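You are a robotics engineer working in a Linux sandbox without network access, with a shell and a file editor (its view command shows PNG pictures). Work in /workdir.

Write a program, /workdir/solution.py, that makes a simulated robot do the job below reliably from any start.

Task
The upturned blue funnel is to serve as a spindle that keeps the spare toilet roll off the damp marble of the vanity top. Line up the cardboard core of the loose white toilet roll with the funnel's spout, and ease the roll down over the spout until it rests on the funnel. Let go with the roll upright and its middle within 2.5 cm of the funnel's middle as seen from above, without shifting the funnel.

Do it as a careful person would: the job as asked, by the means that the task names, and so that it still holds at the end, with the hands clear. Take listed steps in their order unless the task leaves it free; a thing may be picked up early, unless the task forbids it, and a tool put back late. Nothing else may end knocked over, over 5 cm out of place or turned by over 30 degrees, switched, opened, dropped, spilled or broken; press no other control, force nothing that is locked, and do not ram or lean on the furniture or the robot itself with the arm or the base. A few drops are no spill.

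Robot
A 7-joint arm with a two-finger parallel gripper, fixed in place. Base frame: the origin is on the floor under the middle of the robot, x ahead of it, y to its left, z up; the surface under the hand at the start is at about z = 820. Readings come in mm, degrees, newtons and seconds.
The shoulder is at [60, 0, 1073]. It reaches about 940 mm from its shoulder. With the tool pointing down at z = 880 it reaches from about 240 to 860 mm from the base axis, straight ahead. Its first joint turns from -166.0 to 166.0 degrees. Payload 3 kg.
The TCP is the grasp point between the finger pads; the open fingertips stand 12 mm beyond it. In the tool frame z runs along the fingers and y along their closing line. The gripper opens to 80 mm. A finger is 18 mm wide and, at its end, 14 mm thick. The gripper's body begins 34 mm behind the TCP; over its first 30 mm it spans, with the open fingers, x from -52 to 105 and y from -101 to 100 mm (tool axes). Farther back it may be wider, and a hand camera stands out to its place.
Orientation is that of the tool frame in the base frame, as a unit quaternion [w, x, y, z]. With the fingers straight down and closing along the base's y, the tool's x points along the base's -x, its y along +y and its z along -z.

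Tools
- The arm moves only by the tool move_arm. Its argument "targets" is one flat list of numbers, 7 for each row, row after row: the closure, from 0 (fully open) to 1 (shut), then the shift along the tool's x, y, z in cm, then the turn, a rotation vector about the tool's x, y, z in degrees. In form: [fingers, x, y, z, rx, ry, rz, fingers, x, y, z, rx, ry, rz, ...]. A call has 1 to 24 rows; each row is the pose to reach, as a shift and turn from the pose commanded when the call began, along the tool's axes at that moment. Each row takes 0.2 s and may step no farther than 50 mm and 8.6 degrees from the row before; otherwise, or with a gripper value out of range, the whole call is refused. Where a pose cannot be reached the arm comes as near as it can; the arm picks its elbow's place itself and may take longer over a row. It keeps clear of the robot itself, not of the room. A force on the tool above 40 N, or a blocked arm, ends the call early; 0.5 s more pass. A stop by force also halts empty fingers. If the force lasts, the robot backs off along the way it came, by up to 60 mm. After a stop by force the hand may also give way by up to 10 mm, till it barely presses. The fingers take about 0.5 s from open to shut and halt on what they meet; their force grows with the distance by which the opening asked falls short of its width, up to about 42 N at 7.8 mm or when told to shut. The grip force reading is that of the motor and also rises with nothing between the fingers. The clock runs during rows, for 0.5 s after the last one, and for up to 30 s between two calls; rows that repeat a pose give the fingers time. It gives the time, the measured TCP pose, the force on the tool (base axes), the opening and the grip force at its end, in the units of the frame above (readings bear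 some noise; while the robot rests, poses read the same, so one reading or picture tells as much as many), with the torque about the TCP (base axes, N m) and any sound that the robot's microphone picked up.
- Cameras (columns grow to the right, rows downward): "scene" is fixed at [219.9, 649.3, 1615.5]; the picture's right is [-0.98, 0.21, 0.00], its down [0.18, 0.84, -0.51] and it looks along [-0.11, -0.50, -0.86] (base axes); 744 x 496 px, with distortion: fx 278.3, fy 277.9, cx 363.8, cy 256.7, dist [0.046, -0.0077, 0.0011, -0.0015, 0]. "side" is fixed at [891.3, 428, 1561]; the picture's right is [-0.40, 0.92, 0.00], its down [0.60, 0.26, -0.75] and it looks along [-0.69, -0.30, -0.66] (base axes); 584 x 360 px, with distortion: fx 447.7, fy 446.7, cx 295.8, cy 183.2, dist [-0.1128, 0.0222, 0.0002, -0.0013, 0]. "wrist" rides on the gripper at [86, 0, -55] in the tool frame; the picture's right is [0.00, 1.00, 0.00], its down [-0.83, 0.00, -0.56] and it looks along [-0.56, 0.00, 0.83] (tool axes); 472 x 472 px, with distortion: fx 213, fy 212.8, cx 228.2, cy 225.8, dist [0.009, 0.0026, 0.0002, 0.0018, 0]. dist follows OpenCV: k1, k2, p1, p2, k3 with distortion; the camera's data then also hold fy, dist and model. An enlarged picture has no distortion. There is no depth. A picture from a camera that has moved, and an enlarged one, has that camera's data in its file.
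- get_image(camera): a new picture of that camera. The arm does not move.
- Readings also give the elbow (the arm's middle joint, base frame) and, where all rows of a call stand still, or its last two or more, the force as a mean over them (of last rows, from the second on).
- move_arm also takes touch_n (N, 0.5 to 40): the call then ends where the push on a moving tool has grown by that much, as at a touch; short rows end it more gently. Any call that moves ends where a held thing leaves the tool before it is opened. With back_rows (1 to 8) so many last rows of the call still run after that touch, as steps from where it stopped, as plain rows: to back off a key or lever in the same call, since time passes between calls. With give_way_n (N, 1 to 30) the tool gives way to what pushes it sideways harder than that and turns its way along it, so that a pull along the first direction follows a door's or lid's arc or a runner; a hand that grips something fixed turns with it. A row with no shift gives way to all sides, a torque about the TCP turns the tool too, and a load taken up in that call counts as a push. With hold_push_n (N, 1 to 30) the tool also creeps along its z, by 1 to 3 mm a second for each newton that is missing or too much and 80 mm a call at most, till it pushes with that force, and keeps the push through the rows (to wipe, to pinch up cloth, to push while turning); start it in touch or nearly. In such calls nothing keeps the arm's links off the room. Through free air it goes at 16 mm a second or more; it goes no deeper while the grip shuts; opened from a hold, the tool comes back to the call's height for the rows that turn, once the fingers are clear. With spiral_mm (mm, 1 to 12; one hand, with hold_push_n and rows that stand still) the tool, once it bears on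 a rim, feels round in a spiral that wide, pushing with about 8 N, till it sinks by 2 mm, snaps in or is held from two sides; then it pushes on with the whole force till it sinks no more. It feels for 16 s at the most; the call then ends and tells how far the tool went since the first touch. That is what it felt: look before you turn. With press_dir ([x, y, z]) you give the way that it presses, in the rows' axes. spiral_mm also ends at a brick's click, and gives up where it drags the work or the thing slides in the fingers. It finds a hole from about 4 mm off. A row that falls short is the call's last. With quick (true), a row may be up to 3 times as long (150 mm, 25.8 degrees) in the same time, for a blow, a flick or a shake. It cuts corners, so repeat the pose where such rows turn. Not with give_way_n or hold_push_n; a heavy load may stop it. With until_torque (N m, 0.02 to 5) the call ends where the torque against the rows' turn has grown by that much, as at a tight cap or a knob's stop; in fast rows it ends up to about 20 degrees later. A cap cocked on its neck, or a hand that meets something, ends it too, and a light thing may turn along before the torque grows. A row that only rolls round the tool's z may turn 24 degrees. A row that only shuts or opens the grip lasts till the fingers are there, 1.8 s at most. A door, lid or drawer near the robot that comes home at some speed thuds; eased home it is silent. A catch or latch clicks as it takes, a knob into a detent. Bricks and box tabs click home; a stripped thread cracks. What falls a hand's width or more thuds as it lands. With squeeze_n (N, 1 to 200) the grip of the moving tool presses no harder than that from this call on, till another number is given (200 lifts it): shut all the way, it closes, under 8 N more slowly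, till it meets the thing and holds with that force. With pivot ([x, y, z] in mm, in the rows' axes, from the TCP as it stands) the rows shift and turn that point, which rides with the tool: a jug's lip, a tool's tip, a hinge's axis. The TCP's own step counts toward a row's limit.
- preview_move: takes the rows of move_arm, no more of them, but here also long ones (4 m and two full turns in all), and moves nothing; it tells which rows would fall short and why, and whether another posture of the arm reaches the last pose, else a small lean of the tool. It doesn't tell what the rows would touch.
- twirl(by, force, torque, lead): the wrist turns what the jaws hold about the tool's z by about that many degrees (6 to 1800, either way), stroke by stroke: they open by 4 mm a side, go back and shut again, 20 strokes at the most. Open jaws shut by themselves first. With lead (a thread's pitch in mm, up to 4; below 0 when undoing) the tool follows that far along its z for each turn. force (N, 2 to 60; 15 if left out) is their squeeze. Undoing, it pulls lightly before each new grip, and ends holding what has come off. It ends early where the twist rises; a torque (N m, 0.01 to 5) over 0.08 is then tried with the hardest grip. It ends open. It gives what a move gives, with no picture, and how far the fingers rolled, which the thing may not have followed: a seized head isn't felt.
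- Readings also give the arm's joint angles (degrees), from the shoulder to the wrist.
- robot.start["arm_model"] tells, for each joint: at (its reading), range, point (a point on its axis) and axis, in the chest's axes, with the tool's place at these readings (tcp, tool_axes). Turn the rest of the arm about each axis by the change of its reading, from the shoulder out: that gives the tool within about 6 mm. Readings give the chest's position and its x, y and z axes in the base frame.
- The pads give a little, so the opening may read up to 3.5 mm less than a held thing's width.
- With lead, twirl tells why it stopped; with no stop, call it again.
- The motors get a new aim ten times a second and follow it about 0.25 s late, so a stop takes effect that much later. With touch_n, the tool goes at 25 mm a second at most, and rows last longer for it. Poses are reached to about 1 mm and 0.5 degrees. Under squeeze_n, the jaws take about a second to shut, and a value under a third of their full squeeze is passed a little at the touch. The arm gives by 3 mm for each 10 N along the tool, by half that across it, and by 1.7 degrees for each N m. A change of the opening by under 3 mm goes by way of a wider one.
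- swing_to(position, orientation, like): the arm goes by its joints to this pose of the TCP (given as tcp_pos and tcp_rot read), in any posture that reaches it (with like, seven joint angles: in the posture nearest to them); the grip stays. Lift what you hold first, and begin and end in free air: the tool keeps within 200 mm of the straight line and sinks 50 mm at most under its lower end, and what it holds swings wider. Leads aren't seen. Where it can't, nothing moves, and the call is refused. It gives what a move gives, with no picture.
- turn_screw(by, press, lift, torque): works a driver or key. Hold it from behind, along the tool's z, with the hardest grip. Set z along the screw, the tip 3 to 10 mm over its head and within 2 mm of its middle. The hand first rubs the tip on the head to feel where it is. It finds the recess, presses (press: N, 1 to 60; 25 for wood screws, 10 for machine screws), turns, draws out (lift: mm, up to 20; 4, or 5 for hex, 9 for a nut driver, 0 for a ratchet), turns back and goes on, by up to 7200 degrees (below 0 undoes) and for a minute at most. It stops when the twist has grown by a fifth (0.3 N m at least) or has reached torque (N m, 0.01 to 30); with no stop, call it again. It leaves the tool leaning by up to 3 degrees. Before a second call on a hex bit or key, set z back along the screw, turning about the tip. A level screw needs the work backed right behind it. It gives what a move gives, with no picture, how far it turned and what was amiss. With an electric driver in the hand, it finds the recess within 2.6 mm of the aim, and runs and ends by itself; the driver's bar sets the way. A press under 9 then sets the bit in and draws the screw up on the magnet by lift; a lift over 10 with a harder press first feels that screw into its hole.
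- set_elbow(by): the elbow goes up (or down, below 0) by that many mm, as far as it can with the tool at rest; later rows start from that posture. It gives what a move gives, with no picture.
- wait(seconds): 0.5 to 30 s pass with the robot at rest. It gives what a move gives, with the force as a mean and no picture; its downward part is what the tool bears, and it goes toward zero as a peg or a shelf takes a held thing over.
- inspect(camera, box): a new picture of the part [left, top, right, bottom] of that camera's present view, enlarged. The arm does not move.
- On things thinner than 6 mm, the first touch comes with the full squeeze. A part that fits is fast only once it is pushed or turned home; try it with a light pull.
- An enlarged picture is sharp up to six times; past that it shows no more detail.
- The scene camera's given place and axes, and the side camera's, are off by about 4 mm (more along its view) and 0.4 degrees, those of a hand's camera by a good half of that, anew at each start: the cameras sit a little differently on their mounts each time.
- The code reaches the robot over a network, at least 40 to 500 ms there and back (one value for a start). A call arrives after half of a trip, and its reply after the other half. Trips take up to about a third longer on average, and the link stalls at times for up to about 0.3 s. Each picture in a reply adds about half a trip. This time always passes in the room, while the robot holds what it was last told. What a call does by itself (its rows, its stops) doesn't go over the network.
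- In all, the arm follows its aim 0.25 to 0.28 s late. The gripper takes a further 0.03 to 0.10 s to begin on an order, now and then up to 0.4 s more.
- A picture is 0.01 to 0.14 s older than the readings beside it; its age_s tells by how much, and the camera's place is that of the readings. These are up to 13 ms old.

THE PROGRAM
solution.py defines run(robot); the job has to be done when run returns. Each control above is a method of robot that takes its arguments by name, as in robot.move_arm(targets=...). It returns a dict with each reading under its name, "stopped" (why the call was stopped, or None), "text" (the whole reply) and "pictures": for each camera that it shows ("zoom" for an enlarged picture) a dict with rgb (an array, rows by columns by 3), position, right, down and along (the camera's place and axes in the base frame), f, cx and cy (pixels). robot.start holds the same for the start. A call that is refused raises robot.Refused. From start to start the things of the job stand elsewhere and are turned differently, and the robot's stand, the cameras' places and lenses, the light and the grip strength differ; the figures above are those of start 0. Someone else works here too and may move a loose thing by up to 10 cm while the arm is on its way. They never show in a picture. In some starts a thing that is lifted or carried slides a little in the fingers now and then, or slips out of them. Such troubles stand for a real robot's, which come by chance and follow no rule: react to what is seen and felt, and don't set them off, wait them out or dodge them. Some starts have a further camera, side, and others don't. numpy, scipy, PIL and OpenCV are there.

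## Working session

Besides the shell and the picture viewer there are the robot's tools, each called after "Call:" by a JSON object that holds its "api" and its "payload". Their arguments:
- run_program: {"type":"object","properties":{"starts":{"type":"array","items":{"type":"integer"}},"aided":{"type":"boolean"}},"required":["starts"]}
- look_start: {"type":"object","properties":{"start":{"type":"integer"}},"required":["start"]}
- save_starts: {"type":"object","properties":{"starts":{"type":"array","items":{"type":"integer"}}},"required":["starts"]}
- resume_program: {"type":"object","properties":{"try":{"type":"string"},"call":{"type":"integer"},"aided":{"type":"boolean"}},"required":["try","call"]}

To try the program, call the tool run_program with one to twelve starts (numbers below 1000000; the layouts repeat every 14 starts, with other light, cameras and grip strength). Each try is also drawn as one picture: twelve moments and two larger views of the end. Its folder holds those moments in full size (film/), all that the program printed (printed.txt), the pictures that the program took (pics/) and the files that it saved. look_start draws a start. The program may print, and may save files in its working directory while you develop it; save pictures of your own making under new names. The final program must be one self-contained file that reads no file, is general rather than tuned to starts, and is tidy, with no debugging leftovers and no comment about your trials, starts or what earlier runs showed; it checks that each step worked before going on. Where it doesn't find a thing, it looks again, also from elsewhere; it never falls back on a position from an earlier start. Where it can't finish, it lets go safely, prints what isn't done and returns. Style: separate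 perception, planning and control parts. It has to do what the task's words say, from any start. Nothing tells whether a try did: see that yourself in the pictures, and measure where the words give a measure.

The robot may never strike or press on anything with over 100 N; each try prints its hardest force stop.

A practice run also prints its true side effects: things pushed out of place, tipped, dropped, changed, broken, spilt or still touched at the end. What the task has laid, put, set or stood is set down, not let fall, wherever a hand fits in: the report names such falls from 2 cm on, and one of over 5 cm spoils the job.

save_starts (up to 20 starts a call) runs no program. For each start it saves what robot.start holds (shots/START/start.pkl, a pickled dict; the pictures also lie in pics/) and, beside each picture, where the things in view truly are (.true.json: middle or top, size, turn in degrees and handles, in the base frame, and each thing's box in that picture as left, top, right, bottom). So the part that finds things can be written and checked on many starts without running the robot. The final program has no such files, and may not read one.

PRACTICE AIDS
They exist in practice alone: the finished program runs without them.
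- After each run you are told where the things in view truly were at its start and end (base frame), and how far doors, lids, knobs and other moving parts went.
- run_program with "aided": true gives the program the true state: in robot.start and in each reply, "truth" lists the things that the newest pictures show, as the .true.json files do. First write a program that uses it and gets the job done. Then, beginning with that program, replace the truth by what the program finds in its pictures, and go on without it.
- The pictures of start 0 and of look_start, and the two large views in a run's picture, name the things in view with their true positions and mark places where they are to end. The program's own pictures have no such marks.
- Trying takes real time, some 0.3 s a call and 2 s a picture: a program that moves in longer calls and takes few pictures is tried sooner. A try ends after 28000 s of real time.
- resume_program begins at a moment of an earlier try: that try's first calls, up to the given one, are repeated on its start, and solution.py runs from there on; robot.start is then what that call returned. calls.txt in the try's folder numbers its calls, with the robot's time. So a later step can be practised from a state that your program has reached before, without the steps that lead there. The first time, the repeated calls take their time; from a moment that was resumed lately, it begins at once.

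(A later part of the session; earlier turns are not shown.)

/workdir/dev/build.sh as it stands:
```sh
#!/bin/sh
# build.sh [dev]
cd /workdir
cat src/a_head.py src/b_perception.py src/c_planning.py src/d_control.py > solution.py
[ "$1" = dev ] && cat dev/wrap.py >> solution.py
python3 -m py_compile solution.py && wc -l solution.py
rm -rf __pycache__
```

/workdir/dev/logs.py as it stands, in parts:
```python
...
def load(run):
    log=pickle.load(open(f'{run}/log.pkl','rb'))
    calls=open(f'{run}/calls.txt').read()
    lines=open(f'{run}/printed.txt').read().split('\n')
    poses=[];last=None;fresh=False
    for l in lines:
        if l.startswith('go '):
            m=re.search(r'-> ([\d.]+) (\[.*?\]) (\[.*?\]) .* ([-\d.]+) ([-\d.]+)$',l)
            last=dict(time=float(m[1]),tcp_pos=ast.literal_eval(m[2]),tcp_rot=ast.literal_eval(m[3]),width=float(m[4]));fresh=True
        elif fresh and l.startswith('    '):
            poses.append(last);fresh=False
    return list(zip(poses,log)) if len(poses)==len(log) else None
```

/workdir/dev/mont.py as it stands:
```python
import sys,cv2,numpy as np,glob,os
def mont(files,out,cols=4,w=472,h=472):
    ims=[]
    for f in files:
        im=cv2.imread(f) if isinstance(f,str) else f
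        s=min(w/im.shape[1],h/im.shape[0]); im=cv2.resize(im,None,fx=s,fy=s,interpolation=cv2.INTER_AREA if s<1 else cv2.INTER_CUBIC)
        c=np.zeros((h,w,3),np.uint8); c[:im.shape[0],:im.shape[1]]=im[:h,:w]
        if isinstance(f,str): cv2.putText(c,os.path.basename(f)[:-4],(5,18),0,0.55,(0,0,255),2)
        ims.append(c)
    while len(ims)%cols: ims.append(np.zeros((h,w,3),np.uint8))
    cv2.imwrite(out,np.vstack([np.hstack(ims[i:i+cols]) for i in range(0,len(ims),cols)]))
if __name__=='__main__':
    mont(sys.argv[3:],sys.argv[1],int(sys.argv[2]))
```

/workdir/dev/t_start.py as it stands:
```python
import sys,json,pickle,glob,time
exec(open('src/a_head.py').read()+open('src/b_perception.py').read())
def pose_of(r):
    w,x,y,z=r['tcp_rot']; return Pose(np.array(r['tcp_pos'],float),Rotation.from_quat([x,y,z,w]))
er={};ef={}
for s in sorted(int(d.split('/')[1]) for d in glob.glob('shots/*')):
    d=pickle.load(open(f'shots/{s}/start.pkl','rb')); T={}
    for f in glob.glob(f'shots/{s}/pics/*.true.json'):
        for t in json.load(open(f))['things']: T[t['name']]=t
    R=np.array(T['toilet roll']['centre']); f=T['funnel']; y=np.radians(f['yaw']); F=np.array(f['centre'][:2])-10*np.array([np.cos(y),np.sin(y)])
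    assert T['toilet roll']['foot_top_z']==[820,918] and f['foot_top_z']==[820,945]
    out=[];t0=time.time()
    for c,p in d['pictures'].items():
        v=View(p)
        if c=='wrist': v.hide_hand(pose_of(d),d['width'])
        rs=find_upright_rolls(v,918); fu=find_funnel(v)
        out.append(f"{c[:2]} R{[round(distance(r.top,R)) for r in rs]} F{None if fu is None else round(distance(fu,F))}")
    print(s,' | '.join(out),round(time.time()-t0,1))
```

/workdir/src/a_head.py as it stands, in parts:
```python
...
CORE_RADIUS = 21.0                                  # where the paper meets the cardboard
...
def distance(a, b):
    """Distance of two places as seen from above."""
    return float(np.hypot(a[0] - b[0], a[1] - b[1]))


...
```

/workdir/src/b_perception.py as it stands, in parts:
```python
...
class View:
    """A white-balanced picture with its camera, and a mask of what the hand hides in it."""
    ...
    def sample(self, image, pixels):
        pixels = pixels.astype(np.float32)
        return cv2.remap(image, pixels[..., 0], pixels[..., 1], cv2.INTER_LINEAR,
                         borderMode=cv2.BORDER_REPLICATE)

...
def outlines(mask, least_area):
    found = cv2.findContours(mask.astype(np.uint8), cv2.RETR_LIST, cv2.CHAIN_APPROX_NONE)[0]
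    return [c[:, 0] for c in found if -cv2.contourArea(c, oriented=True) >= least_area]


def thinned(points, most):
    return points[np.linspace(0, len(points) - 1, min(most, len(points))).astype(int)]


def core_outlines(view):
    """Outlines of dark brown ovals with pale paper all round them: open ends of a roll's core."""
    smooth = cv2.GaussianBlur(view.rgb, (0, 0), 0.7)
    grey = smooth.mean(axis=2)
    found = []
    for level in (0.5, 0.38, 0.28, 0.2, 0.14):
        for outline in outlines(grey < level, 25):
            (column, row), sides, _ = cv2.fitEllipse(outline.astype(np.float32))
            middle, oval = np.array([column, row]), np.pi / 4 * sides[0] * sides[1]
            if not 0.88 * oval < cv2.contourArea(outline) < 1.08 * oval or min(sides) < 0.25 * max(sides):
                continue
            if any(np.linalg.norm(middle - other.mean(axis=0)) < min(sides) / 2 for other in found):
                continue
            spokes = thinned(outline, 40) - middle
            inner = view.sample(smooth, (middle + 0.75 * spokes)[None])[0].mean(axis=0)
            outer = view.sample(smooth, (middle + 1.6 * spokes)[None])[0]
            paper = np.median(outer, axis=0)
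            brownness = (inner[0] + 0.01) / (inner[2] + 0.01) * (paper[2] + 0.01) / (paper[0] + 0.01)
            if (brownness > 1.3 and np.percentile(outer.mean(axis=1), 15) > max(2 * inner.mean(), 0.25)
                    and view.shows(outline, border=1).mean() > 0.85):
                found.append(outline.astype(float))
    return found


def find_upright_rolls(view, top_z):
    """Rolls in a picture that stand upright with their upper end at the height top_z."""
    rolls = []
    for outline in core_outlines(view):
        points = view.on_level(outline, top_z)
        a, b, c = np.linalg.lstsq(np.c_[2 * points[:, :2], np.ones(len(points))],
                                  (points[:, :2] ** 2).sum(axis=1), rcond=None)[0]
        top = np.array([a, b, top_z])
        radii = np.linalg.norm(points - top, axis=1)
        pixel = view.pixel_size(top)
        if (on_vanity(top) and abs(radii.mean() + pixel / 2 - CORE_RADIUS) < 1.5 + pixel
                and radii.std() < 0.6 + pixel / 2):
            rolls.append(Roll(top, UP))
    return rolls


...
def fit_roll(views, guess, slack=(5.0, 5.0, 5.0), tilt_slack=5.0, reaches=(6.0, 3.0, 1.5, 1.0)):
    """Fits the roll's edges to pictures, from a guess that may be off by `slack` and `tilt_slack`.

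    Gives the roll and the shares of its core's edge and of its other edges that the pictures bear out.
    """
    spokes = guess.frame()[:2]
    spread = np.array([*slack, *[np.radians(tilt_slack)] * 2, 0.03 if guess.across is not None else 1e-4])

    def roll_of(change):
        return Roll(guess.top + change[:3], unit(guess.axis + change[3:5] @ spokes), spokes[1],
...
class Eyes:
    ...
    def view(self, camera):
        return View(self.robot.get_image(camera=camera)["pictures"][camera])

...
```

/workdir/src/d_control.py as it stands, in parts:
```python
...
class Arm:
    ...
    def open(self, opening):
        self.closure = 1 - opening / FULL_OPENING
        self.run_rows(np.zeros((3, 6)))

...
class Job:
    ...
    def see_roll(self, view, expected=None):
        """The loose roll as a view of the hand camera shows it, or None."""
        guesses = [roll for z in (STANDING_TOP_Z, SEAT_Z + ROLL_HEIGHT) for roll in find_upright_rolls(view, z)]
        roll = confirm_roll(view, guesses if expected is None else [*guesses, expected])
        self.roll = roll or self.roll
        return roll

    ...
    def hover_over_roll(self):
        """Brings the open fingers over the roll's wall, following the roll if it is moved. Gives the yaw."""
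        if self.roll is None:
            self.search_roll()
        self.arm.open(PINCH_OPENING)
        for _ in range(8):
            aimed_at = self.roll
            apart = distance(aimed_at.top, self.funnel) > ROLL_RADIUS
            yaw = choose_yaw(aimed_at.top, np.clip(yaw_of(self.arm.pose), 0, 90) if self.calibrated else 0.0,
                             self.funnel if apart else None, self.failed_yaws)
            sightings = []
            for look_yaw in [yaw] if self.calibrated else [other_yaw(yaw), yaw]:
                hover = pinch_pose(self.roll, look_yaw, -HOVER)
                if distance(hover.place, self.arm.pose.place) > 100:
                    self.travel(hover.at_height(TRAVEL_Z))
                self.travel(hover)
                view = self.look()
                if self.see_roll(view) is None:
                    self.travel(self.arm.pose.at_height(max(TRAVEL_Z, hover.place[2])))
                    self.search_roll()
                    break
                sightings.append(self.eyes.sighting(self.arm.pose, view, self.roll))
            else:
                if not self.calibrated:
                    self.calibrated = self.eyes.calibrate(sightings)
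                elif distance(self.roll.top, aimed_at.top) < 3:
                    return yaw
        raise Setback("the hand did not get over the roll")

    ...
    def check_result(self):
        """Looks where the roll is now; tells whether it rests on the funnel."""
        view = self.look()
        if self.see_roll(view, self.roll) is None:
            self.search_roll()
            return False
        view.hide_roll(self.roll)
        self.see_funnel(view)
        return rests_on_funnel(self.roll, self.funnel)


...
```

View /workdir/dev/m.png

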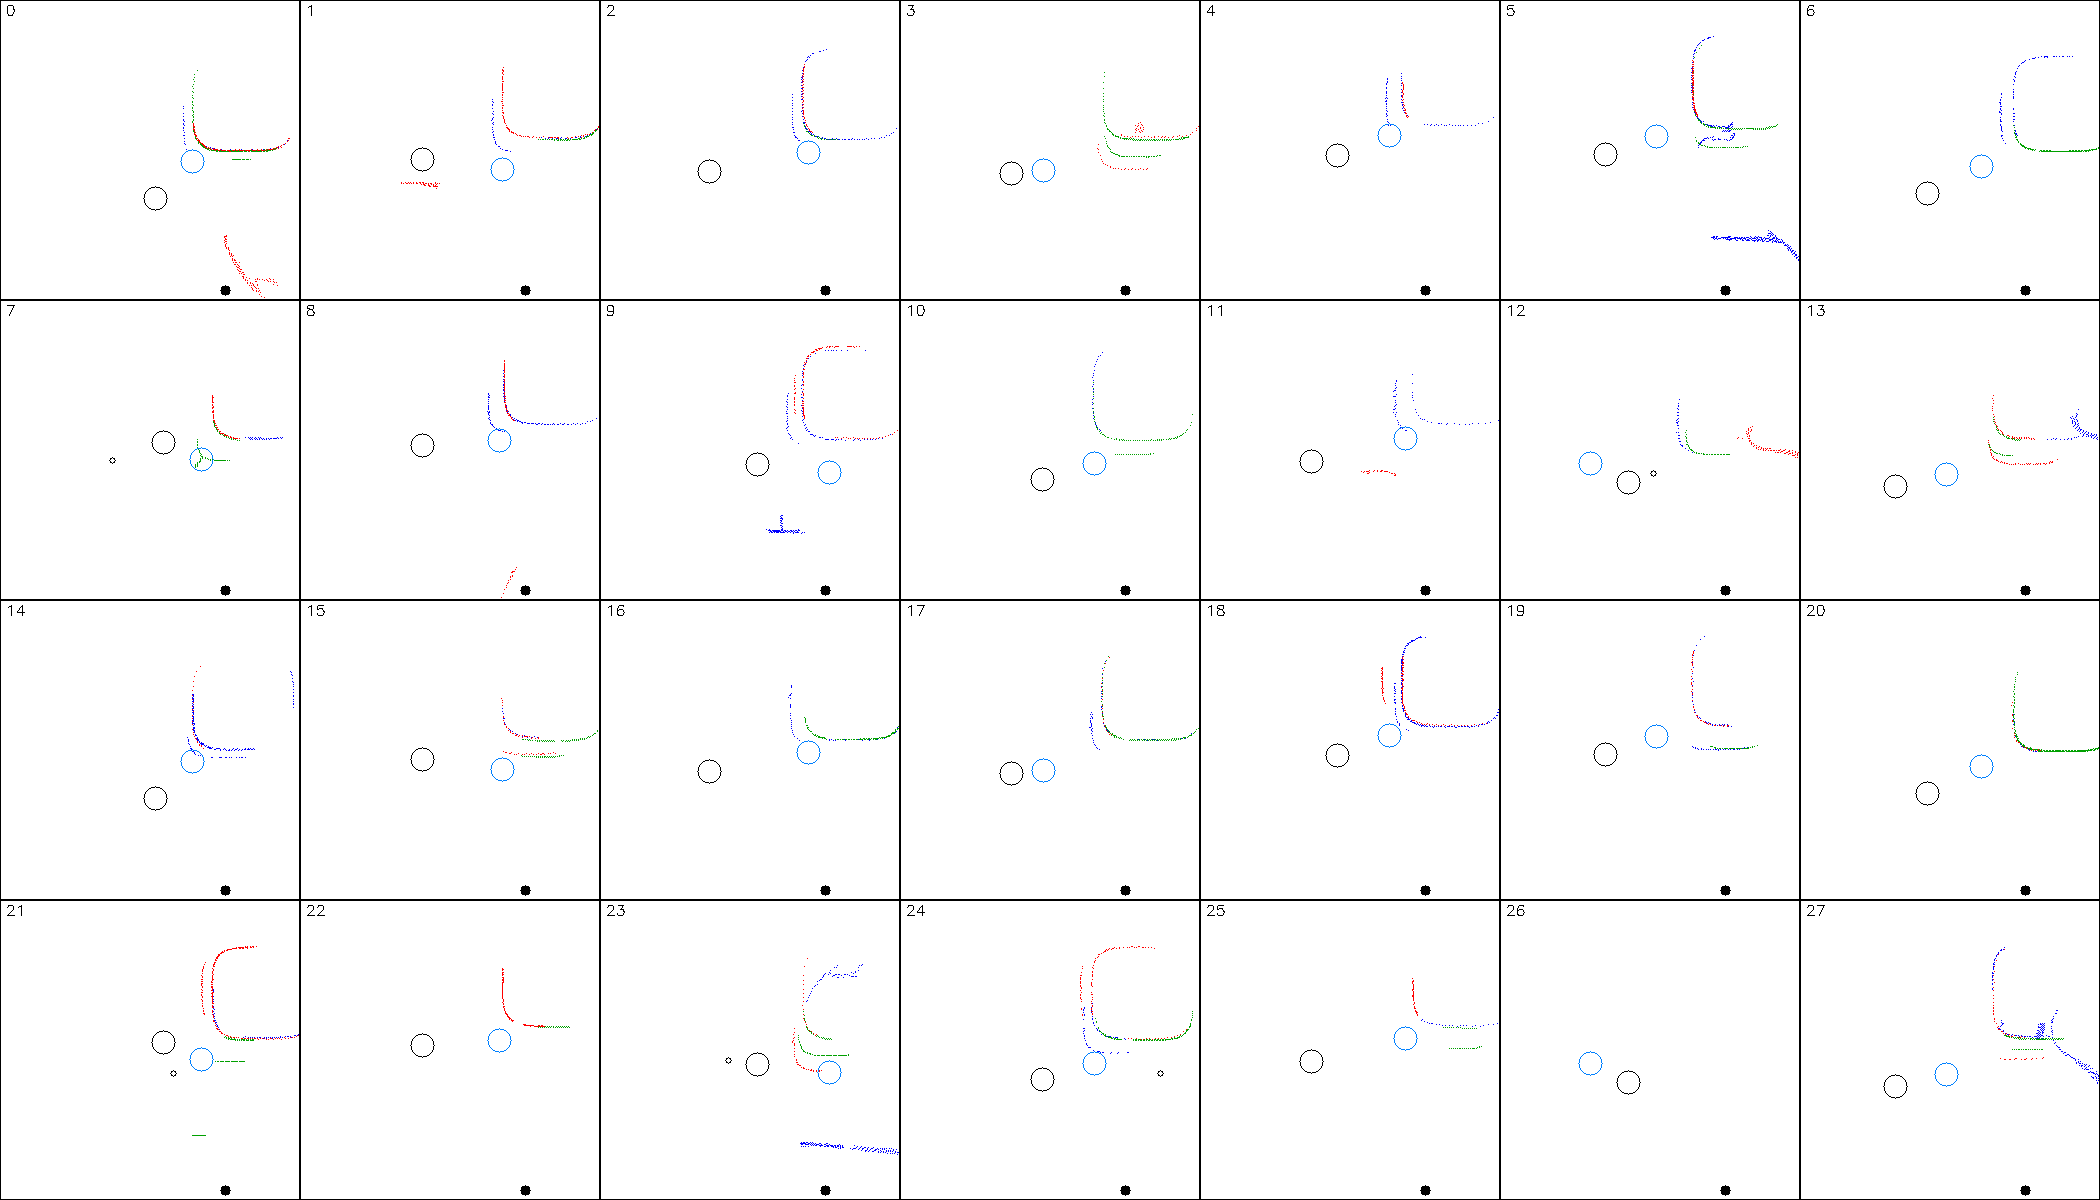

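```bash
cd /workdir && cat > dev/show.py <<'EOF'
"""show.py cols run:call run:call ...  (call 0 takes :camera)"""
import sys,pickle,glob,numpy as np,cv2
sys.path.insert(0,'dev')
from mont import mont
ims=[];cache={}
for a in sys.argv[2:]:
    run,calls=a.split(':')[:2]
    d=sorted(glob.glob(f'runs/*_start{run}'))[-1] if '_' not in run else 'runs/'+run
    log=cache.setdefault(d,pickle.load(open(d+'/log.pkl','rb')))
    for n in calls.split(','):
        for c,p in log[int(n)][2]['pictures'].items():
            im=np.ascontiguousarray(p['rgb'][...,::-1]); cv2.putText(im,f'{run}:{n}',(5,18),0,.55,(0,0,255),2); ims.append(im)
mont(ims,'dev/m.png',int(sys.argv[1]))
EOF
python3 dev/show.py 3 61:9,23,28,33,53,60
cat > dev/dbg_core.py <<'EOF'
import sys,pickle,glob
exec(open('src/a_head.py').read()+open('src/b_perception.py').read())
log=pickle.load(open(sorted(glob.glob(f'runs/*_start{sys.argv[1]}'))[-1]+'/log.pkl','rb'))
for n in sys.argv[2:]:
    p=list(log[int(n)][2]['pictures'].values())[0]; view=View(p)
    smooth = cv2.GaussianBlur(view.rgb, (0, 0), 0.7); grey = smooth.mean(axis=2)
    for level in (0.5, 0.38, 0.28, 0.2, 0.14):
        for outline in outlines(grey < level, 300):
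            (column, row), sides, _ = cv2.fitEllipse(outline.astype(np.float32))
            middle, oval = np.array([column, row]), np.pi / 4 * sides[0] * sides[1]
            if not 0.88 * oval < cv2.contourArea(outline) < 1.08 * oval or min(sides) < 0.25 * max(sides): continue
            spokes = thinned(outline, 40) - middle
            inner = view.sample(smooth, (middle + 0.75 * spokes)[None])[0].mean(axis=0)
            outer = view.sample(smooth, (middle + 1.6 * spokes)[None])[0]
            paper = np.median(outer, axis=0)
            brownness = (inner[0] + 0.01) / (inner[2] + 0.01) * (paper[2] + 0.01) / (paper[0] + 0.01)
            print(n,level,middle.round(),np.round(sides),'brown',brownness.round(2),'inner',inner.round(2),'outer15',np.percentile(outer.mean(axis=1), 15).round(2),paper.round(2))
EOF
python3 dev/dbg_core.py 61 23 28 33
```

```text
23 0.5 [179. 240.] [51. 87.] brown 1.32 inner [0.22 0.18 0.15] outer15 0.52 [0.6  0.59 0.57]
23 0.38 [173. 236.] [49. 65.] brown 2.12 inner [0.11 0.08 0.05] outer15 0.51 [0.58 0.56 0.55]
23 0.28 [310. 311.] [35. 56.] brown 1.0 inner [0.15 0.15 0.15] outer15 0.41 [0.51 0.52 0.53]
23 0.28 [156. 311.] [32. 56.] brown 0.96 inner [0.13 0.13 0.13] outer15 0.52 [0.64 0.65 0.63]
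23 0.28 [173. 236.] [48. 64.] brown 2.1 inner [0.11 0.08 0.05] outer15 0.52 [0.58 0.56 0.54]
23 0.2 [311. 313.] [33. 50.] brown 0.99 inner [0.14 0.14 0.15] outer15 0.37 [0.46 0.47 0.48]
23 0.2 [156. 311.] [31. 52.] brown 0.98 inner [0.13 0.13 0.13] outer15 0.52 [0.64 0.65 0.64]
23 0.2 [173. 236.] [47. 63.] brown 2.1 inner [0.11 0.08 0.04] outer15 0.51 [0.56 0.55 0.53]
23 0.14 [314. 326.] [18. 29.] brown 0.96 inner [0.1  0.11 0.11] outer15 0.19 [0.41 0.41 0.41]
23 0.14 [174. 236.] [46. 60.] brown 2.11 inner [0.11 0.08 0.04] outer15 0.5 [0.57 0.55 0.54]
28 0.5 [180. 241.] [49. 89.] brown 1.3 inner [0.22 0.19 0.16] outer15 0.51 [0.6  0.59 0.57]
28 0.38 [173. 238.] [49. 65.] brown 2.18 inner [0.11 0.07 0.04] outer15 0.51 [0.57 0.56 0.54]
28 0.28 [310. 311.] [35. 56.] brown 1.04 inner [0.14 0.15 0.15] outer15 0.41 [0.46 0.48 0.49]
28 0.28 [156. 311.] [33. 56.] brown 0.99 inner [0.12 0.13 0.13] outer15 0.51 [0.64 0.66 0.66]
28 0.28 [173. 238.] [48. 64.] brown 2.17 inner [0.11 0.07 0.04] outer15 0.51 [0.55 0.54 0.53]
28 0.2 [311. 313.] [33. 50.] brown 1.02 inner [0.14 0.14 0.15] outer15 0.34 [0.45 0.46 0.48]
28 0.2 [156. 311.] [31. 53.] brown 0.99 inner [0.12 0.13 0.13] outer15 0.52 [0.64 0.64 0.65]
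28 0.2 [173. 238.] [47. 63.] brown 2.17 inner [0.11 0.07 0.04] outer15 0.51 [0.55 0.54 0.52]
28 0.14 [174. 238.] [45. 61.] brown 2.15 inner [0.11 0.07 0.04] outer15 0.51 [0.55 0.55 0.53]
33 0.5 [176. 241.] [52. 87.] brown 1.25 inner [0.25 0.22 0.19] outer15 0.51 [0.57 0.56 0.54]
33 0.38 [171. 237.] [49. 65.] brown 2.15 inner [0.11 0.08 0.05] outer15 0.51 [0.56 0.55 0.53]
33 0.28 [310. 311.] [35. 56.] brown 0.99 inner [0.14 0.14 0.15] outer15 0.39 [0.46 0.46 0.47]
33 0.28 [156. 311.] [33. 56.] brown 0.93 inner [0.12 0.12 0.12] outer15 0.49 [0.64 0.62 0.6 ]
33 0.28 [171. 237.] [48. 64.] brown 2.15 inner [0.11 0.08 0.04] outer15 0.51 [0.55 0.54 0.53]
33 0.2 [311. 312.] [33. 53.] brown 0.96 inner [0.13 0.14 0.14] outer15 0.4 [0.51 0.52 0.53]
33 0.2 [156. 311.] [31. 53.] brown 0.93 inner [0.12 0.12 0.12] outer15 0.51 [0.64 0.62 0.6 ]
33 0.2 [170. 237.] [47. 63.] brown 2.13 inner [0.11 0.08 0.04] outer15 0.51 [0.56 0.55 0.53]
33 0.14 [172. 237.] [45. 61.] brown 2.12 inner [0.12 0.08 0.05] outer15 0.51 [0.55 0.54 0.52]
```

View /workdir/dev/m.png

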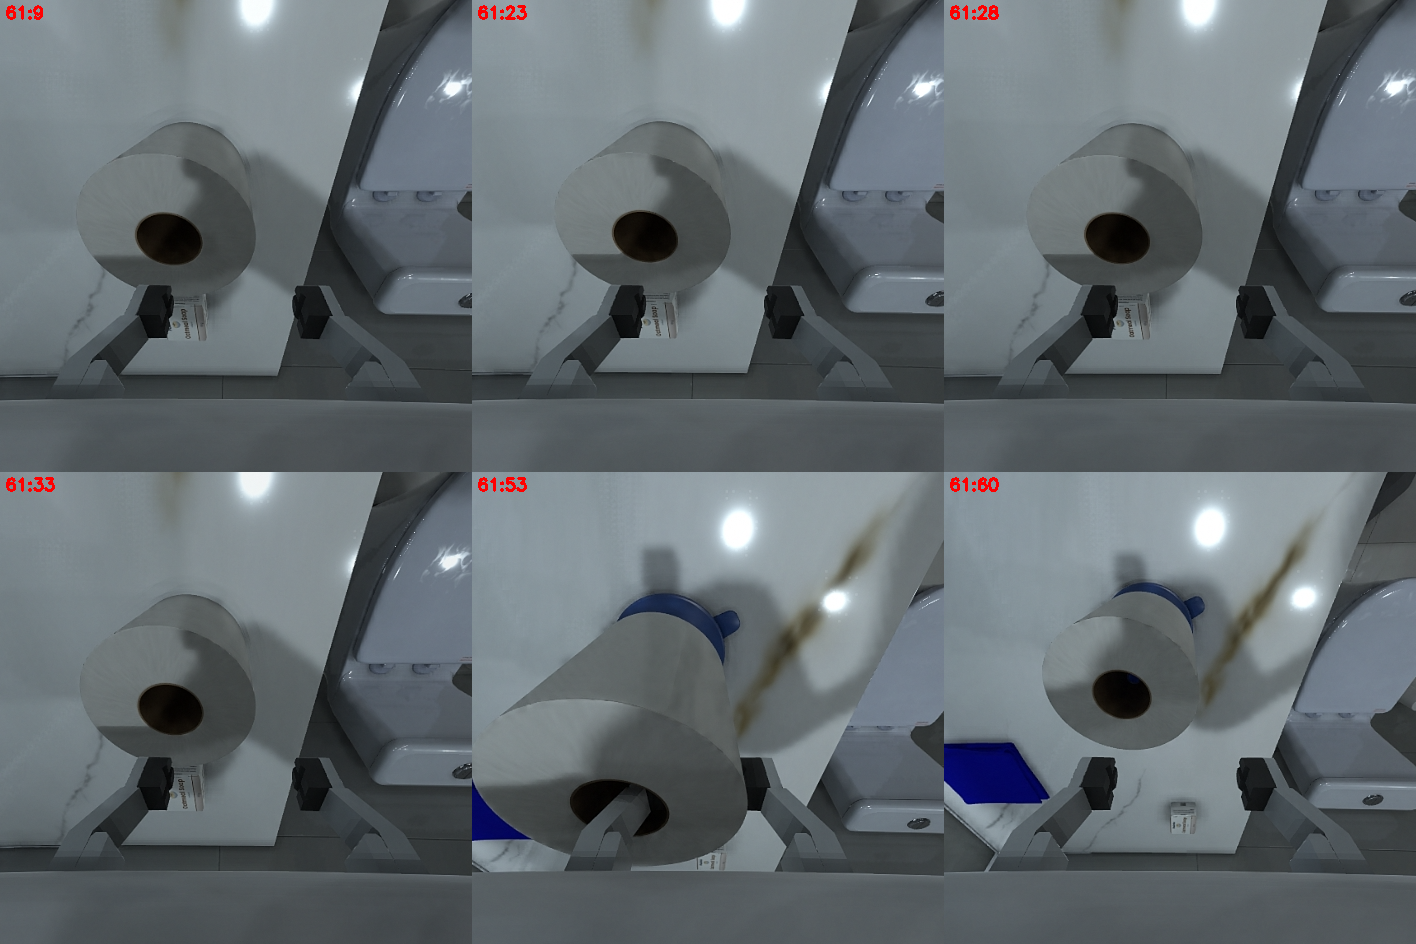

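```bash
cd /workdir && python3 - <<'EOF'
s=open('src/b_perception.py').read()
s=s.replace('''            if any(np.linalg.norm(middle - other.mean(axis=0)) < min(sides) / 2 for other in found):
                continue
''','')
s=s.replace('''                and radii.std() < 0.6 + pixel / 2):
''','''                and radii.std() < 0.6 + pixel / 2
                and all(distance(top, other.top) > CORE_RADIUS for other in rolls)):
''')
open('src/b_perception.py','w').write(s)
s=open('src/d_control.py').read()
s=s.replace("if self.see_roll(view) is None:\n                    self.travel","if self.see_roll(view, self.roll) is None:\n                    self.travel")
open('src/d_control.py','w').write(s)
EOF
python3 dev/t_start.py | awk '{printf "%s ;  ", $0; if (NR%2==0) print ""}'; dev/build.sh dev
```

```text
0 sc R[4] F3 | wr R[] F2 | si R[4] F3 1.1 ;  1 sc R[4] F6 | wr R[] F2 | si R[1] F1 1.1 ;  
2 sc R[5] F4 | wr R[3] F3 | si R[1] F1 0.9 ;  3 sc R[4] F7 | wr R[] F4 | si R[5] F8 1.1 ;  
4 sc R[5] F5 | wr R[1] F3 | si R[7] F7 1.0 ;  5 sc R[2] F4 | wr R[12] F8 | si R[7] F5 0.9 ;  
6 sc R[10] F10 | wr R[] F1 | si R[5] F5 0.9 ;  7 sc R[] F4 | wr R[4] F3 | si R[3] F6 0.9 ;  
8 sc R[8] F10 | wr R[] F6 | si R[9] F5 0.8 ;  9 sc R[4] F6 | wr R[7] F4 | si R[2] F6 1.1 ;  
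10 sc R[2] F2 | wr R[5] F3 | si R[4] F6 1.2 ;  11 sc R[3] F7 | wr R[9] F5 | si R[1] F5 1.0 ;  
12 sc R[4] F4 | wr R[2] F4 | si R[5] F6 0.7 ;  13 sc R[15] F17 | wr R[5] F8 | si R[2] F2 0.7 ;  
14 sc R[6] F6 | wr R[2] F2 | si R[3] F2 0.7 ;  15 sc R[6] F4 | wr R[] F6 | si R[3] F5 0.9 ;  
16 sc R[8] F8 | wr R[] F5 | si R[7] F4 0.8 ;  17 sc R[6] F8 | wr R[] F9 | si R[5] F6 1.0 ;  
18 sc R[4] F5 | wr R[2] F2 | si R[2] F5 1.0 ;  19 sc R[3] F5 | wr R[] F4 | si R[10] F11 1.2 ;  
20 sc R[5] F6 | wr R[] F4 | si R[1] F2 1.0 ;  21 sc R[3] F4 | wr R[5] F5 | si R[2] F4 0.9 ;  
22 sc R[6] F5 | wr R[] F1 | si R[2] F4 1.0 ;  23 sc R[10] F12 | wr R[4] F6 | si R[2] F10 1.1 ;  
24 sc R[6] F5 | wr R[] F4 | si R[4] F4 0.9 ;  25 sc R[2] F4 | wr R[] F1 | si R[4] F1 1.2 ;  
26 sc R[9] F9 | wr R[6] F1 | si R[2] F7 1.0 ;  27 sc R[6] F7 | wr R[] F2 | si R[5] F7 0.7 ;  
28 sc R[5] F9 | wr R[1] F2 | si R[4] F6 0.7 ;  29 sc R[19] F23 | wr R[7] F1 | si R[3] F8 0.7 ;  
30 sc R[1] F6 | wr R[4] F3 | si R[4] F9 0.9 ;  31 sc R[5] F6 | wr R[] F12 | si R[7] F6 0.9 ;  
32 sc R[7] F6 | wr R[1] F2 | si R[3] F1 0.9 ;  33 sc R[2] F2 | wr R[5] F3 | si R[9] F9 1.1 ;  
34 sc R[4] F5 | wr R[5] F3 | si R[3] F3 1.0 ;  35 sc R[3] F1 | wr R[5] F4 | si R[2] F2 0.9 ;  
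36 sc R[4] F4 | wr R[] F2 | si R[6] F6 1.0 ;  37 sc R[11] F15 | wr R[] F2 | si R[2] F5 1.2 ;  
38 sc R[] F13 | wr R[3] F4 | si R[3] F5 1.1 ;  39 sc R[6] F7 | wr R[1] F6 | si R[4] F3 0.7 ;  
40 sc R[5] F8 | wr R[3] F3 | si R[1] F6 0.9 ;  41 sc R[2] F3 | wr R[7] F7 | si R[6] F11 0.9 ;  
42 sc R[7] F8 | wr R[] F1 | si R[3] F1 0.7 ;  43 sc R[3] F4 | wr R[2] F2 | si R[7] F4 0.7 ;  
44 sc R[4] F6 | wr R[8] F4 | si R[4] F9 1.0 ;  45 sc R[6] F8 | wr R[3] F4 | si R[3] F5 1.1 ;  
46 sc R[6] F7 | wr R[2] F2 | si R[3] F2 1.0 ;  47 sc R[5] F8 | wr R[] F2 | si R[6] F8 1.0 ;  
48 sc R[5] F7 | wr R[6] F7 | si R[6] F7 1.0 ;  49 sc R[9] F13 | wr R[7] F4 | si R[1] F1 0.9 ;  
50 sc R[6] F13 | wr R[] F1 | si R[5] F4 0.8 ;  51 sc R[2] F5 | wr R[4] F8 | si R[2] F6 1.0 ;  
52 sc R[7] F7 | wr R[] F4 | si R[3] F5 1.0 ;  53 sc R[3] F7 | wr R[5] F1 | si R[2] F3 1.0 ;  
54 sc R[3] F3 | wr R[15] F8 | si R[4] F6 1.1 ;  55 sc R[7] F9 | wr R[4] F3 | si R[2] F4 0.9 ;  
56 sc R[5] F7 | wr R[] F2 | si R[4] F8 1.0 ;  57 sc R[5] F7 | wr R[] F7 | si R[4] F5 1.0 ;  
58 sc R[3] F3 | wr R[] F3 | si R[4] F5 1.1 ;  59 sc R[6] F5 | wr R[5] F5 | si R[1] F2 1.0 ;  
909 solution.py
```

Call:
{"api": "run_program", "payload": {"starts": [62,63,64,65,66,67,68,69,70,71,72,73], "aided": true}}

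```text
start 62: the program ran to its end; ended at 69 s after 34 calls; force stops 0; side effects: none; picture: runs/013_start62/film.png
truly, at the start (base frame, mm): toilet roll middle [385.0, 487.0, 869.0], turned 110.0 degrees; funnel middle [495.0, 217.0, 882.0], turned 89.0 degrees; soap box middle [325.0, 630.0, 837.0], turned -90.0 degrees
truly, at the end (base frame, mm): toilet roll middle [496.0, 205.0, 926.0], turned 111.0 degrees; funnel middle [495.0, 217.0, 882.0], turned 89.0 degrees
truly, parts that move: left vanity drawer slides from 0 (shut) to 220 (open) mm: 0 at the start, 0 to 0 on the way, 0 at the end; middle vanity drawer slides from 0 (shut) to 300 (open) mm: 0 at the start, 0 to 0 on the way, 0 at the end
The roll rests on the funnel, 3 mm from its axis and 2 degrees from upright; the funnel has moved by 0 mm.

start 63: the program ran to its end; ended at 57 s after 36 calls; force stops 0; side effects: none; picture: runs/013_start63/film.png
truly, at the start (base frame, mm): toilet roll middle [592.0, 307.0, 869.0], turned 38.0 degrees; funnel middle [521.0, 119.0, 882.0], turned 146.0 degrees
truly, at the end (base frame, mm): toilet roll middle [530.0, 111.0, 926.0], turned 40.0 degrees; funnel middle [521.0, 120.0, 882.0], turned 146.0 degrees
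truly, parts that move: middle vanity drawer slides from 0 (shut) to 300 (open) mm: 0 at the start, 0 to 0 on the way, 0 at the end
The roll rests on the funnel, 4 mm from its axis and 3 degrees from upright; the funnel has moved by 1 mm.

start 64: the program ran to its end; ended at 63 s after 35 calls; force stops 0; side effects: none; picture: runs/013_start64/film.png
truly, at the start (base frame, mm): toilet roll middle [579.0, 511.0, 869.0], turned 84.0 degrees; funnel middle [600.0, 128.0, 882.0], turned 98.0 degrees
truly, at the end (base frame, mm): toilet roll middle [602.0, 116.0, 926.0], turned 83.0 degrees; funnel middle [599.0, 128.0, 882.0], turned 98.0 degrees; middle vanity drawer middle [517.0, 310.0, 733.0], slid to 0.0 (shut 0.0, open 300.0)
truly, parts that move: middle vanity drawer slides from 0 (shut) to 300 (open) mm: 0 at the start, 0 to 0 on the way, 0 at the end; left vanity drawer slides from 0 (shut) to 220 (open) mm: 0 at the start, 0 to 0 on the way, 0 at the end
The roll rests on the funnel, 4 mm from its axis and 3 degrees from upright; the funnel has moved by 1 mm.

start 65: the program ran to its end; ended at 60 s after 35 calls; force stops 0; side effects: none; picture: runs/013_start65/film.png
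truly, at the start (base frame, mm): toilet roll middle [504.0, 339.0, 869.0], turned 143.0 degrees; funnel middle [470.0, -22.0, 882.0], turned -136.0 degrees
truly, at the end (base frame, mm): toilet roll middle [478.0, -17.0, 926.0], turned 142.0 degrees; funnel middle [470.0, -21.0, 882.0], turned -136.0 degrees
truly, parts that move: middle vanity drawer slides from 0 (shut) to 300 (open) mm: 0 at the start, 0 to 0 on the way, 0 at the end
The roll rests on the funnel, 3 mm from its axis and 2 degrees from upright; the funnel has moved by 1 mm.

start 66: the program ran to its end; ended at 57 s after 35 calls; force stops 0; side effects: none; picture: runs/013_start66/film.png
truly, at the start (base frame, mm): toilet roll middle [443.0, 413.0, 869.0], turned -128.0 degrees; funnel middle [506.0, 154.0, 882.0], turned 121.0 degrees
truly, at the end (base frame, mm): toilet roll middle [510.0, 143.0, 926.0], turned -127.0 degrees; funnel middle [506.0, 155.0, 882.0], turned 121.0 degrees
truly, parts that move: middle vanity drawer slides from 0 (shut) to 300 (open) mm: 0 at the start, 0 to 0 on the way, 0 at the end
The roll rests on the funnel, 4 mm from its axis and 3 degrees from upright; the funnel has moved by 1 mm.

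start 67: the program ran to its end; ended at 67 s after 38 calls; force stops 0; side effects: none; picture: runs/013_start67/film.png
truly, at the start (base frame, mm): toilet roll middle [514.0, 570.0, 869.0], turned 168.0 degrees; funnel middle [605.0, 100.0, 882.0], turned 103.0 degrees
truly, at the end (base frame, mm): toilet roll middle [606.0, 86.0, 925.0], turned 163.0 degrees; funnel middle [605.0, 100.0, 882.0], turned 103.0 degrees; middle vanity drawer middle [517.0, 260.0, 733.0], slid to 0.0 (shut 0.0, open 300.0)
truly, parts that move: left vanity drawer slides from 0 (shut) to 220 (open) mm: 0 at the start, 0 to 0 on the way, 0 at the end; middle vanity drawer slides from 0 (shut) to 300 (open) mm: 0 at the start, 0 to 0 on the way, 0 at the end
The roll rests on the funnel, 5 mm from its axis and 4 degrees from upright; the funnel has moved by 1 mm.

start 68: the program ran to its end; ended at 63 s after 36 calls; force stops 0; side effects: none; picture: runs/013_start68/film.png
truly, at the start (base frame, mm): toilet roll middle [430.0, 482.0, 869.0], turned 177.0 degrees; funnel middle [507.0, 671.0, 882.0], turned -22.0 degrees
truly, at the end (base frame, mm): toilet roll middle [500.0, 678.0, 926.0], turned -43.0 degrees; funnel middle [508.0, 672.0, 882.0], turned -22.0 degrees; soap box middle [520.0, 857.0, 837.0], turned -90.0 degrees; hand towel middle [609.0, 990.0, 1283.0]; face towel middle [691.0, 908.0, 1331.0]
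truly, parts that move: middle vanity drawer slides from 0 (shut) to 300 (open) mm: 0 at the start, 0 to 0 on the way, 0 at the end; left vanity drawer slides from 0 (shut) to 220 (open) mm: 0 at the start, 0 to 0 on the way, 0 at the end
The roll rests on the funnel, 3 mm from its axis and 2 degrees from upright; the funnel has moved by 1 mm.

start 69: the program ran to its end; ended at 58 s after 34 calls; force stops 0; side effects: none; picture: runs/013_start69/film.png
truly, at the start (base frame, mm): toilet roll middle [414.0, 650.0, 869.0], turned -150.0 degrees; funnel middle [464.0, 394.0, 882.0], turned -156.0 degrees
truly, at the end (base frame, mm): toilet roll middle [473.0, 396.0, 925.0], turned -154.0 degrees; funnel middle [462.0, 395.0, 882.0], turned -156.0 degrees
truly, parts that move: left vanity drawer slides from 0 (shut) to 220 (open) mm: 0 at the start, 0 to 0 on the way, 0 at the end; middle vanity drawer slides from 0 (shut) to 300 (open) mm: 0 at the start, 0 to 0 on the way, 0 at the end
The roll rests on the funnel, 4 mm from its axis and 3 degrees from upright; the funnel has moved by 2 mm.

start 70: the program ran to its end; ended at 56 s after 35 calls; force stops 0; side effects: none; picture: runs/013_start70/film.png
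truly, at the start (base frame, mm): toilet roll middle [365.0, 348.0, 869.0], turned -118.0 degrees; funnel middle [516.0, 163.0, 882.0], turned 111.0 degrees
truly, at the end (base frame, mm): toilet roll middle [521.0, 151.0, 926.0], turned -118.0 degrees; funnel middle [516.0, 163.0, 882.0], turned 112.0 degrees
truly, parts that move: middle vanity drawer slides from 0 (shut) to 300 (open) mm: 0 at the start, 0 to 0 on the way, 0 at the end
The roll rests on the funnel, 4 mm from its axis and 3 degrees from upright; the funnel has moved by 1 mm.

start 71: the program ran to its end; ended at 63 s after 35 calls; force stops 0; side effects: none; picture: runs/013_start71/film.png
truly, at the start (base frame, mm): toilet roll middle [521.0, 511.0, 869.0], turned 162.0 degrees; funnel middle [484.0, 111.0, 882.0], turned -53.0 degrees
truly, at the end (base frame, mm): toilet roll middle [480.0, 117.0, 925.0], turned 162.0 degrees; funnel middle [484.0, 112.0, 882.0], turned -52.0 degrees; middle vanity drawer middle [467.0, 310.0, 733.0], slid to 0.0 (shut 0.0, open 300.0)
truly, parts that move: middle vanity drawer slides from 0 (shut) to 300 (open) mm: 0 at the start, 0 to 0 on the way, 0 at the end; left vanity drawer slides from 0 (shut) to 220 (open) mm: 0 at the start, 0 to 0 on the way, 0 at the end; right vanity drawer slides from 0 (shut) to 300 (open) mm: 0 at the start, 0 to 0 on the way, 0 at the end
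The roll rests on the funnel, 4 mm from its axis and 3 degrees from upright; the funnel has moved by 1 mm.

start 72: the program ran to its end; ended at 64 s after 36 calls; force stops 0; side effects: none; picture: runs/013_start72/film.png
truly, at the start (base frame, mm): toilet roll middle [476.0, 580.0, 869.0], turned 5.0 degrees; funnel middle [552.0, 82.0, 882.0], turned -161.0 degrees
truly, at the end (base frame, mm): toilet roll middle [561.0, 82.0, 926.0], turned 3.0 degrees; funnel middle [551.0, 82.0, 882.0], turned -161.0 degrees; middle vanity drawer middle [467.0, 310.0, 733.0], slid to 0.0 (shut 0.0, open 300.0)
truly, parts that move: left vanity drawer slides from 0 (shut) to 220 (open) mm: 0 at the start, 0 to 0 on the way, 0 at the end; middle vanity drawer slides from 0 (shut) to 300 (open) mm: 0 at the start, 0 to 0 on the way, 0 at the end; right vanity drawer slides from 0 (shut) to 300 (open) mm: 0 at the start, 0 to 0 on the way, 0 at the end
The roll rests on the funnel, 4 mm from its axis and 3 degrees from upright; the funnel has moved by 0 mm.

start 73: the program ran to its end; ended at 57 s after 37 calls; force stops 0; side effects: none; picture: runs/013_start73/film.png
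truly, at the start (base frame, mm): toilet roll middle [467.0, 569.0, 869.0], turned -2.0 degrees; funnel middle [478.0, 406.0, 882.0], turned 168.0 degrees
truly, at the end (base frame, mm): toilet roll middle [488.0, 400.0, 926.0], turned -2.0 degrees; funnel middle [478.0, 405.0, 882.0], turned 168.0 degrees; middle vanity drawer middle [467.0, 310.0, 733.0], slid to 0.0 (shut 0.0, open 300.0); soap box middle [520.0, 746.0, 837.0], turned -90.0 degrees
truly, parts that move: left vanity drawer slides from 0 (shut) to 220 (open) mm: 0 at the start, 0 to 0 on the way, 0 at the end; middle vanity drawer slides from 0 (shut) to 300 (open) mm: 0 at the start, 0 to 0 on the way, 0 at the end
The roll rests on the funnel, 3 mm from its axis and 3 degrees from upright; the funnel has moved by 2 mm.
```

```bash
cd /workdir && cat > dev/summ.py <<'EOF'
import sys,glob,pickle,re,numpy as np
for d in sorted(glob.glob(f'runs/{sys.argv[1]}_start*'),key=lambda s:int(s.split('start')[1])):
    try: log=pickle.load(open(d+'/log.pkl','rb'))
    except Exception as e: print(d,'no log'); continue
    tr=open(d+'/trace.txt').read()
    ev=[];last={};r=None;inh=None;tilt=None
    for n,(name,kw,rep) in enumerate(log):
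        if 'tcp_pos' in rep: r=rep
        if rep.get('stopped') and 'changed by as much' not in rep['stopped']: ev.append(f"{n}:STOP {rep['stopped'][16:50]} z{rep['tcp_pos'][2]:.0f}")
        elif rep.get('stopped') and kw.get('touch_n',0)>2: ev.append(f"{n}:touch{kw['touch_n']} z{rep['tcp_pos'][2]:.0f}")
        for t in rep.get('truth',[]):
            if t['name'] not in('toilet roll','funnel'): continue
            c=np.array(t['centre'])
            if t['name']=='toilet roll':
                tilt=t['tilt']
                if 20<r['width']<40:
                    dz=r['tcp_pos'][2]-c[2]
                    if inh is not None and dz-inh>1.9: ev.append(f'{n}:slide{dz-inh:.0f}(depth {61-dz:.0f}, tilt {tilt})')
                    inh=dz if inh is None or dz-inh>1.9 else inh; last.pop('toilet roll',None); continue
                inh=None
            if t['name'] in last and np.linalg.norm(c-last[t['name']])>3: ev.append(f"{n}:{t['name'][:4]} moved {(c-last[t['name']]).round()}")
            last[t['name']]=c
    print(d.split('/')[1],'calls',len(log),'tilt',tilt,'rollNone',tr.count('roll None'),'funNone',len(re.findall(r'img .*\n(?:      roll.*\n)?      funnel None',tr)),re.findall(r'camera error (.*)',tr),*ev)
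EOF
python3 dev/summ.py 012; python3 dev/summ.py 013
```

```text
012_start60 calls 41 tilt 3 rollNone 1 funNone 0 ['[0.1 1.  0.1]']
012_start61 calls 61 tilt 2 rollNone 2 funNone 1 ['[-1.7  1.8  4.1]'] 17:STOP : the held thing left the tool; th z1039
013_start62 calls 35 tilt 2 rollNone 0 funNone 0 ['[ 0.7 -0.7 -2.5]']
013_start63 calls 37 tilt 3 rollNone 0 funNone 0 ['[-5.4 -1.   5.5]']
013_start64 calls 36 tilt 3 rollNone 0 funNone 0 ['[-2.1 -0.9 -1.9]']
013_start65 calls 36 tilt 3 rollNone 0 funNone 0 ['[-0.6 -0.6  2.8]']
013_start66 calls 36 tilt 2 rollNone 0 funNone 0 ['[-2.4 -0.5  2.4]']
013_start67 calls 39 tilt 4 rollNone 0 funNone 0 ['None', '[1.7 0.3 3.4]'] 3:toil moved [ 29. -60.   0.] 4:toil moved [ 11. -23.   0.]
013_start68 calls 37 tilt 3 rollNone 0 funNone 0 ['[-2.8  0.1  3.2]']
013_start69 calls 35 tilt 3 rollNone 0 funNone 0 ['[-1.1 -0.3  3.5]']
013_start70 calls 36 tilt 3 rollNone 0 funNone 0 ['[-2.9 -0.   3.3]'] 16:slide6(depth 18, tilt 0)
013_start71 calls 36 tilt 3 rollNone 0 funNone 0 ['[-2.  -0.1  3.8]']
013_start72 calls 37 tilt 3 rollNone 0 funNone 0 ['[ 0.4 -1.6  0. ]']
013_start73 calls 38 tilt 3 rollNone 0 funNone 0 ['[-4.  -0.7  3.3]']
```

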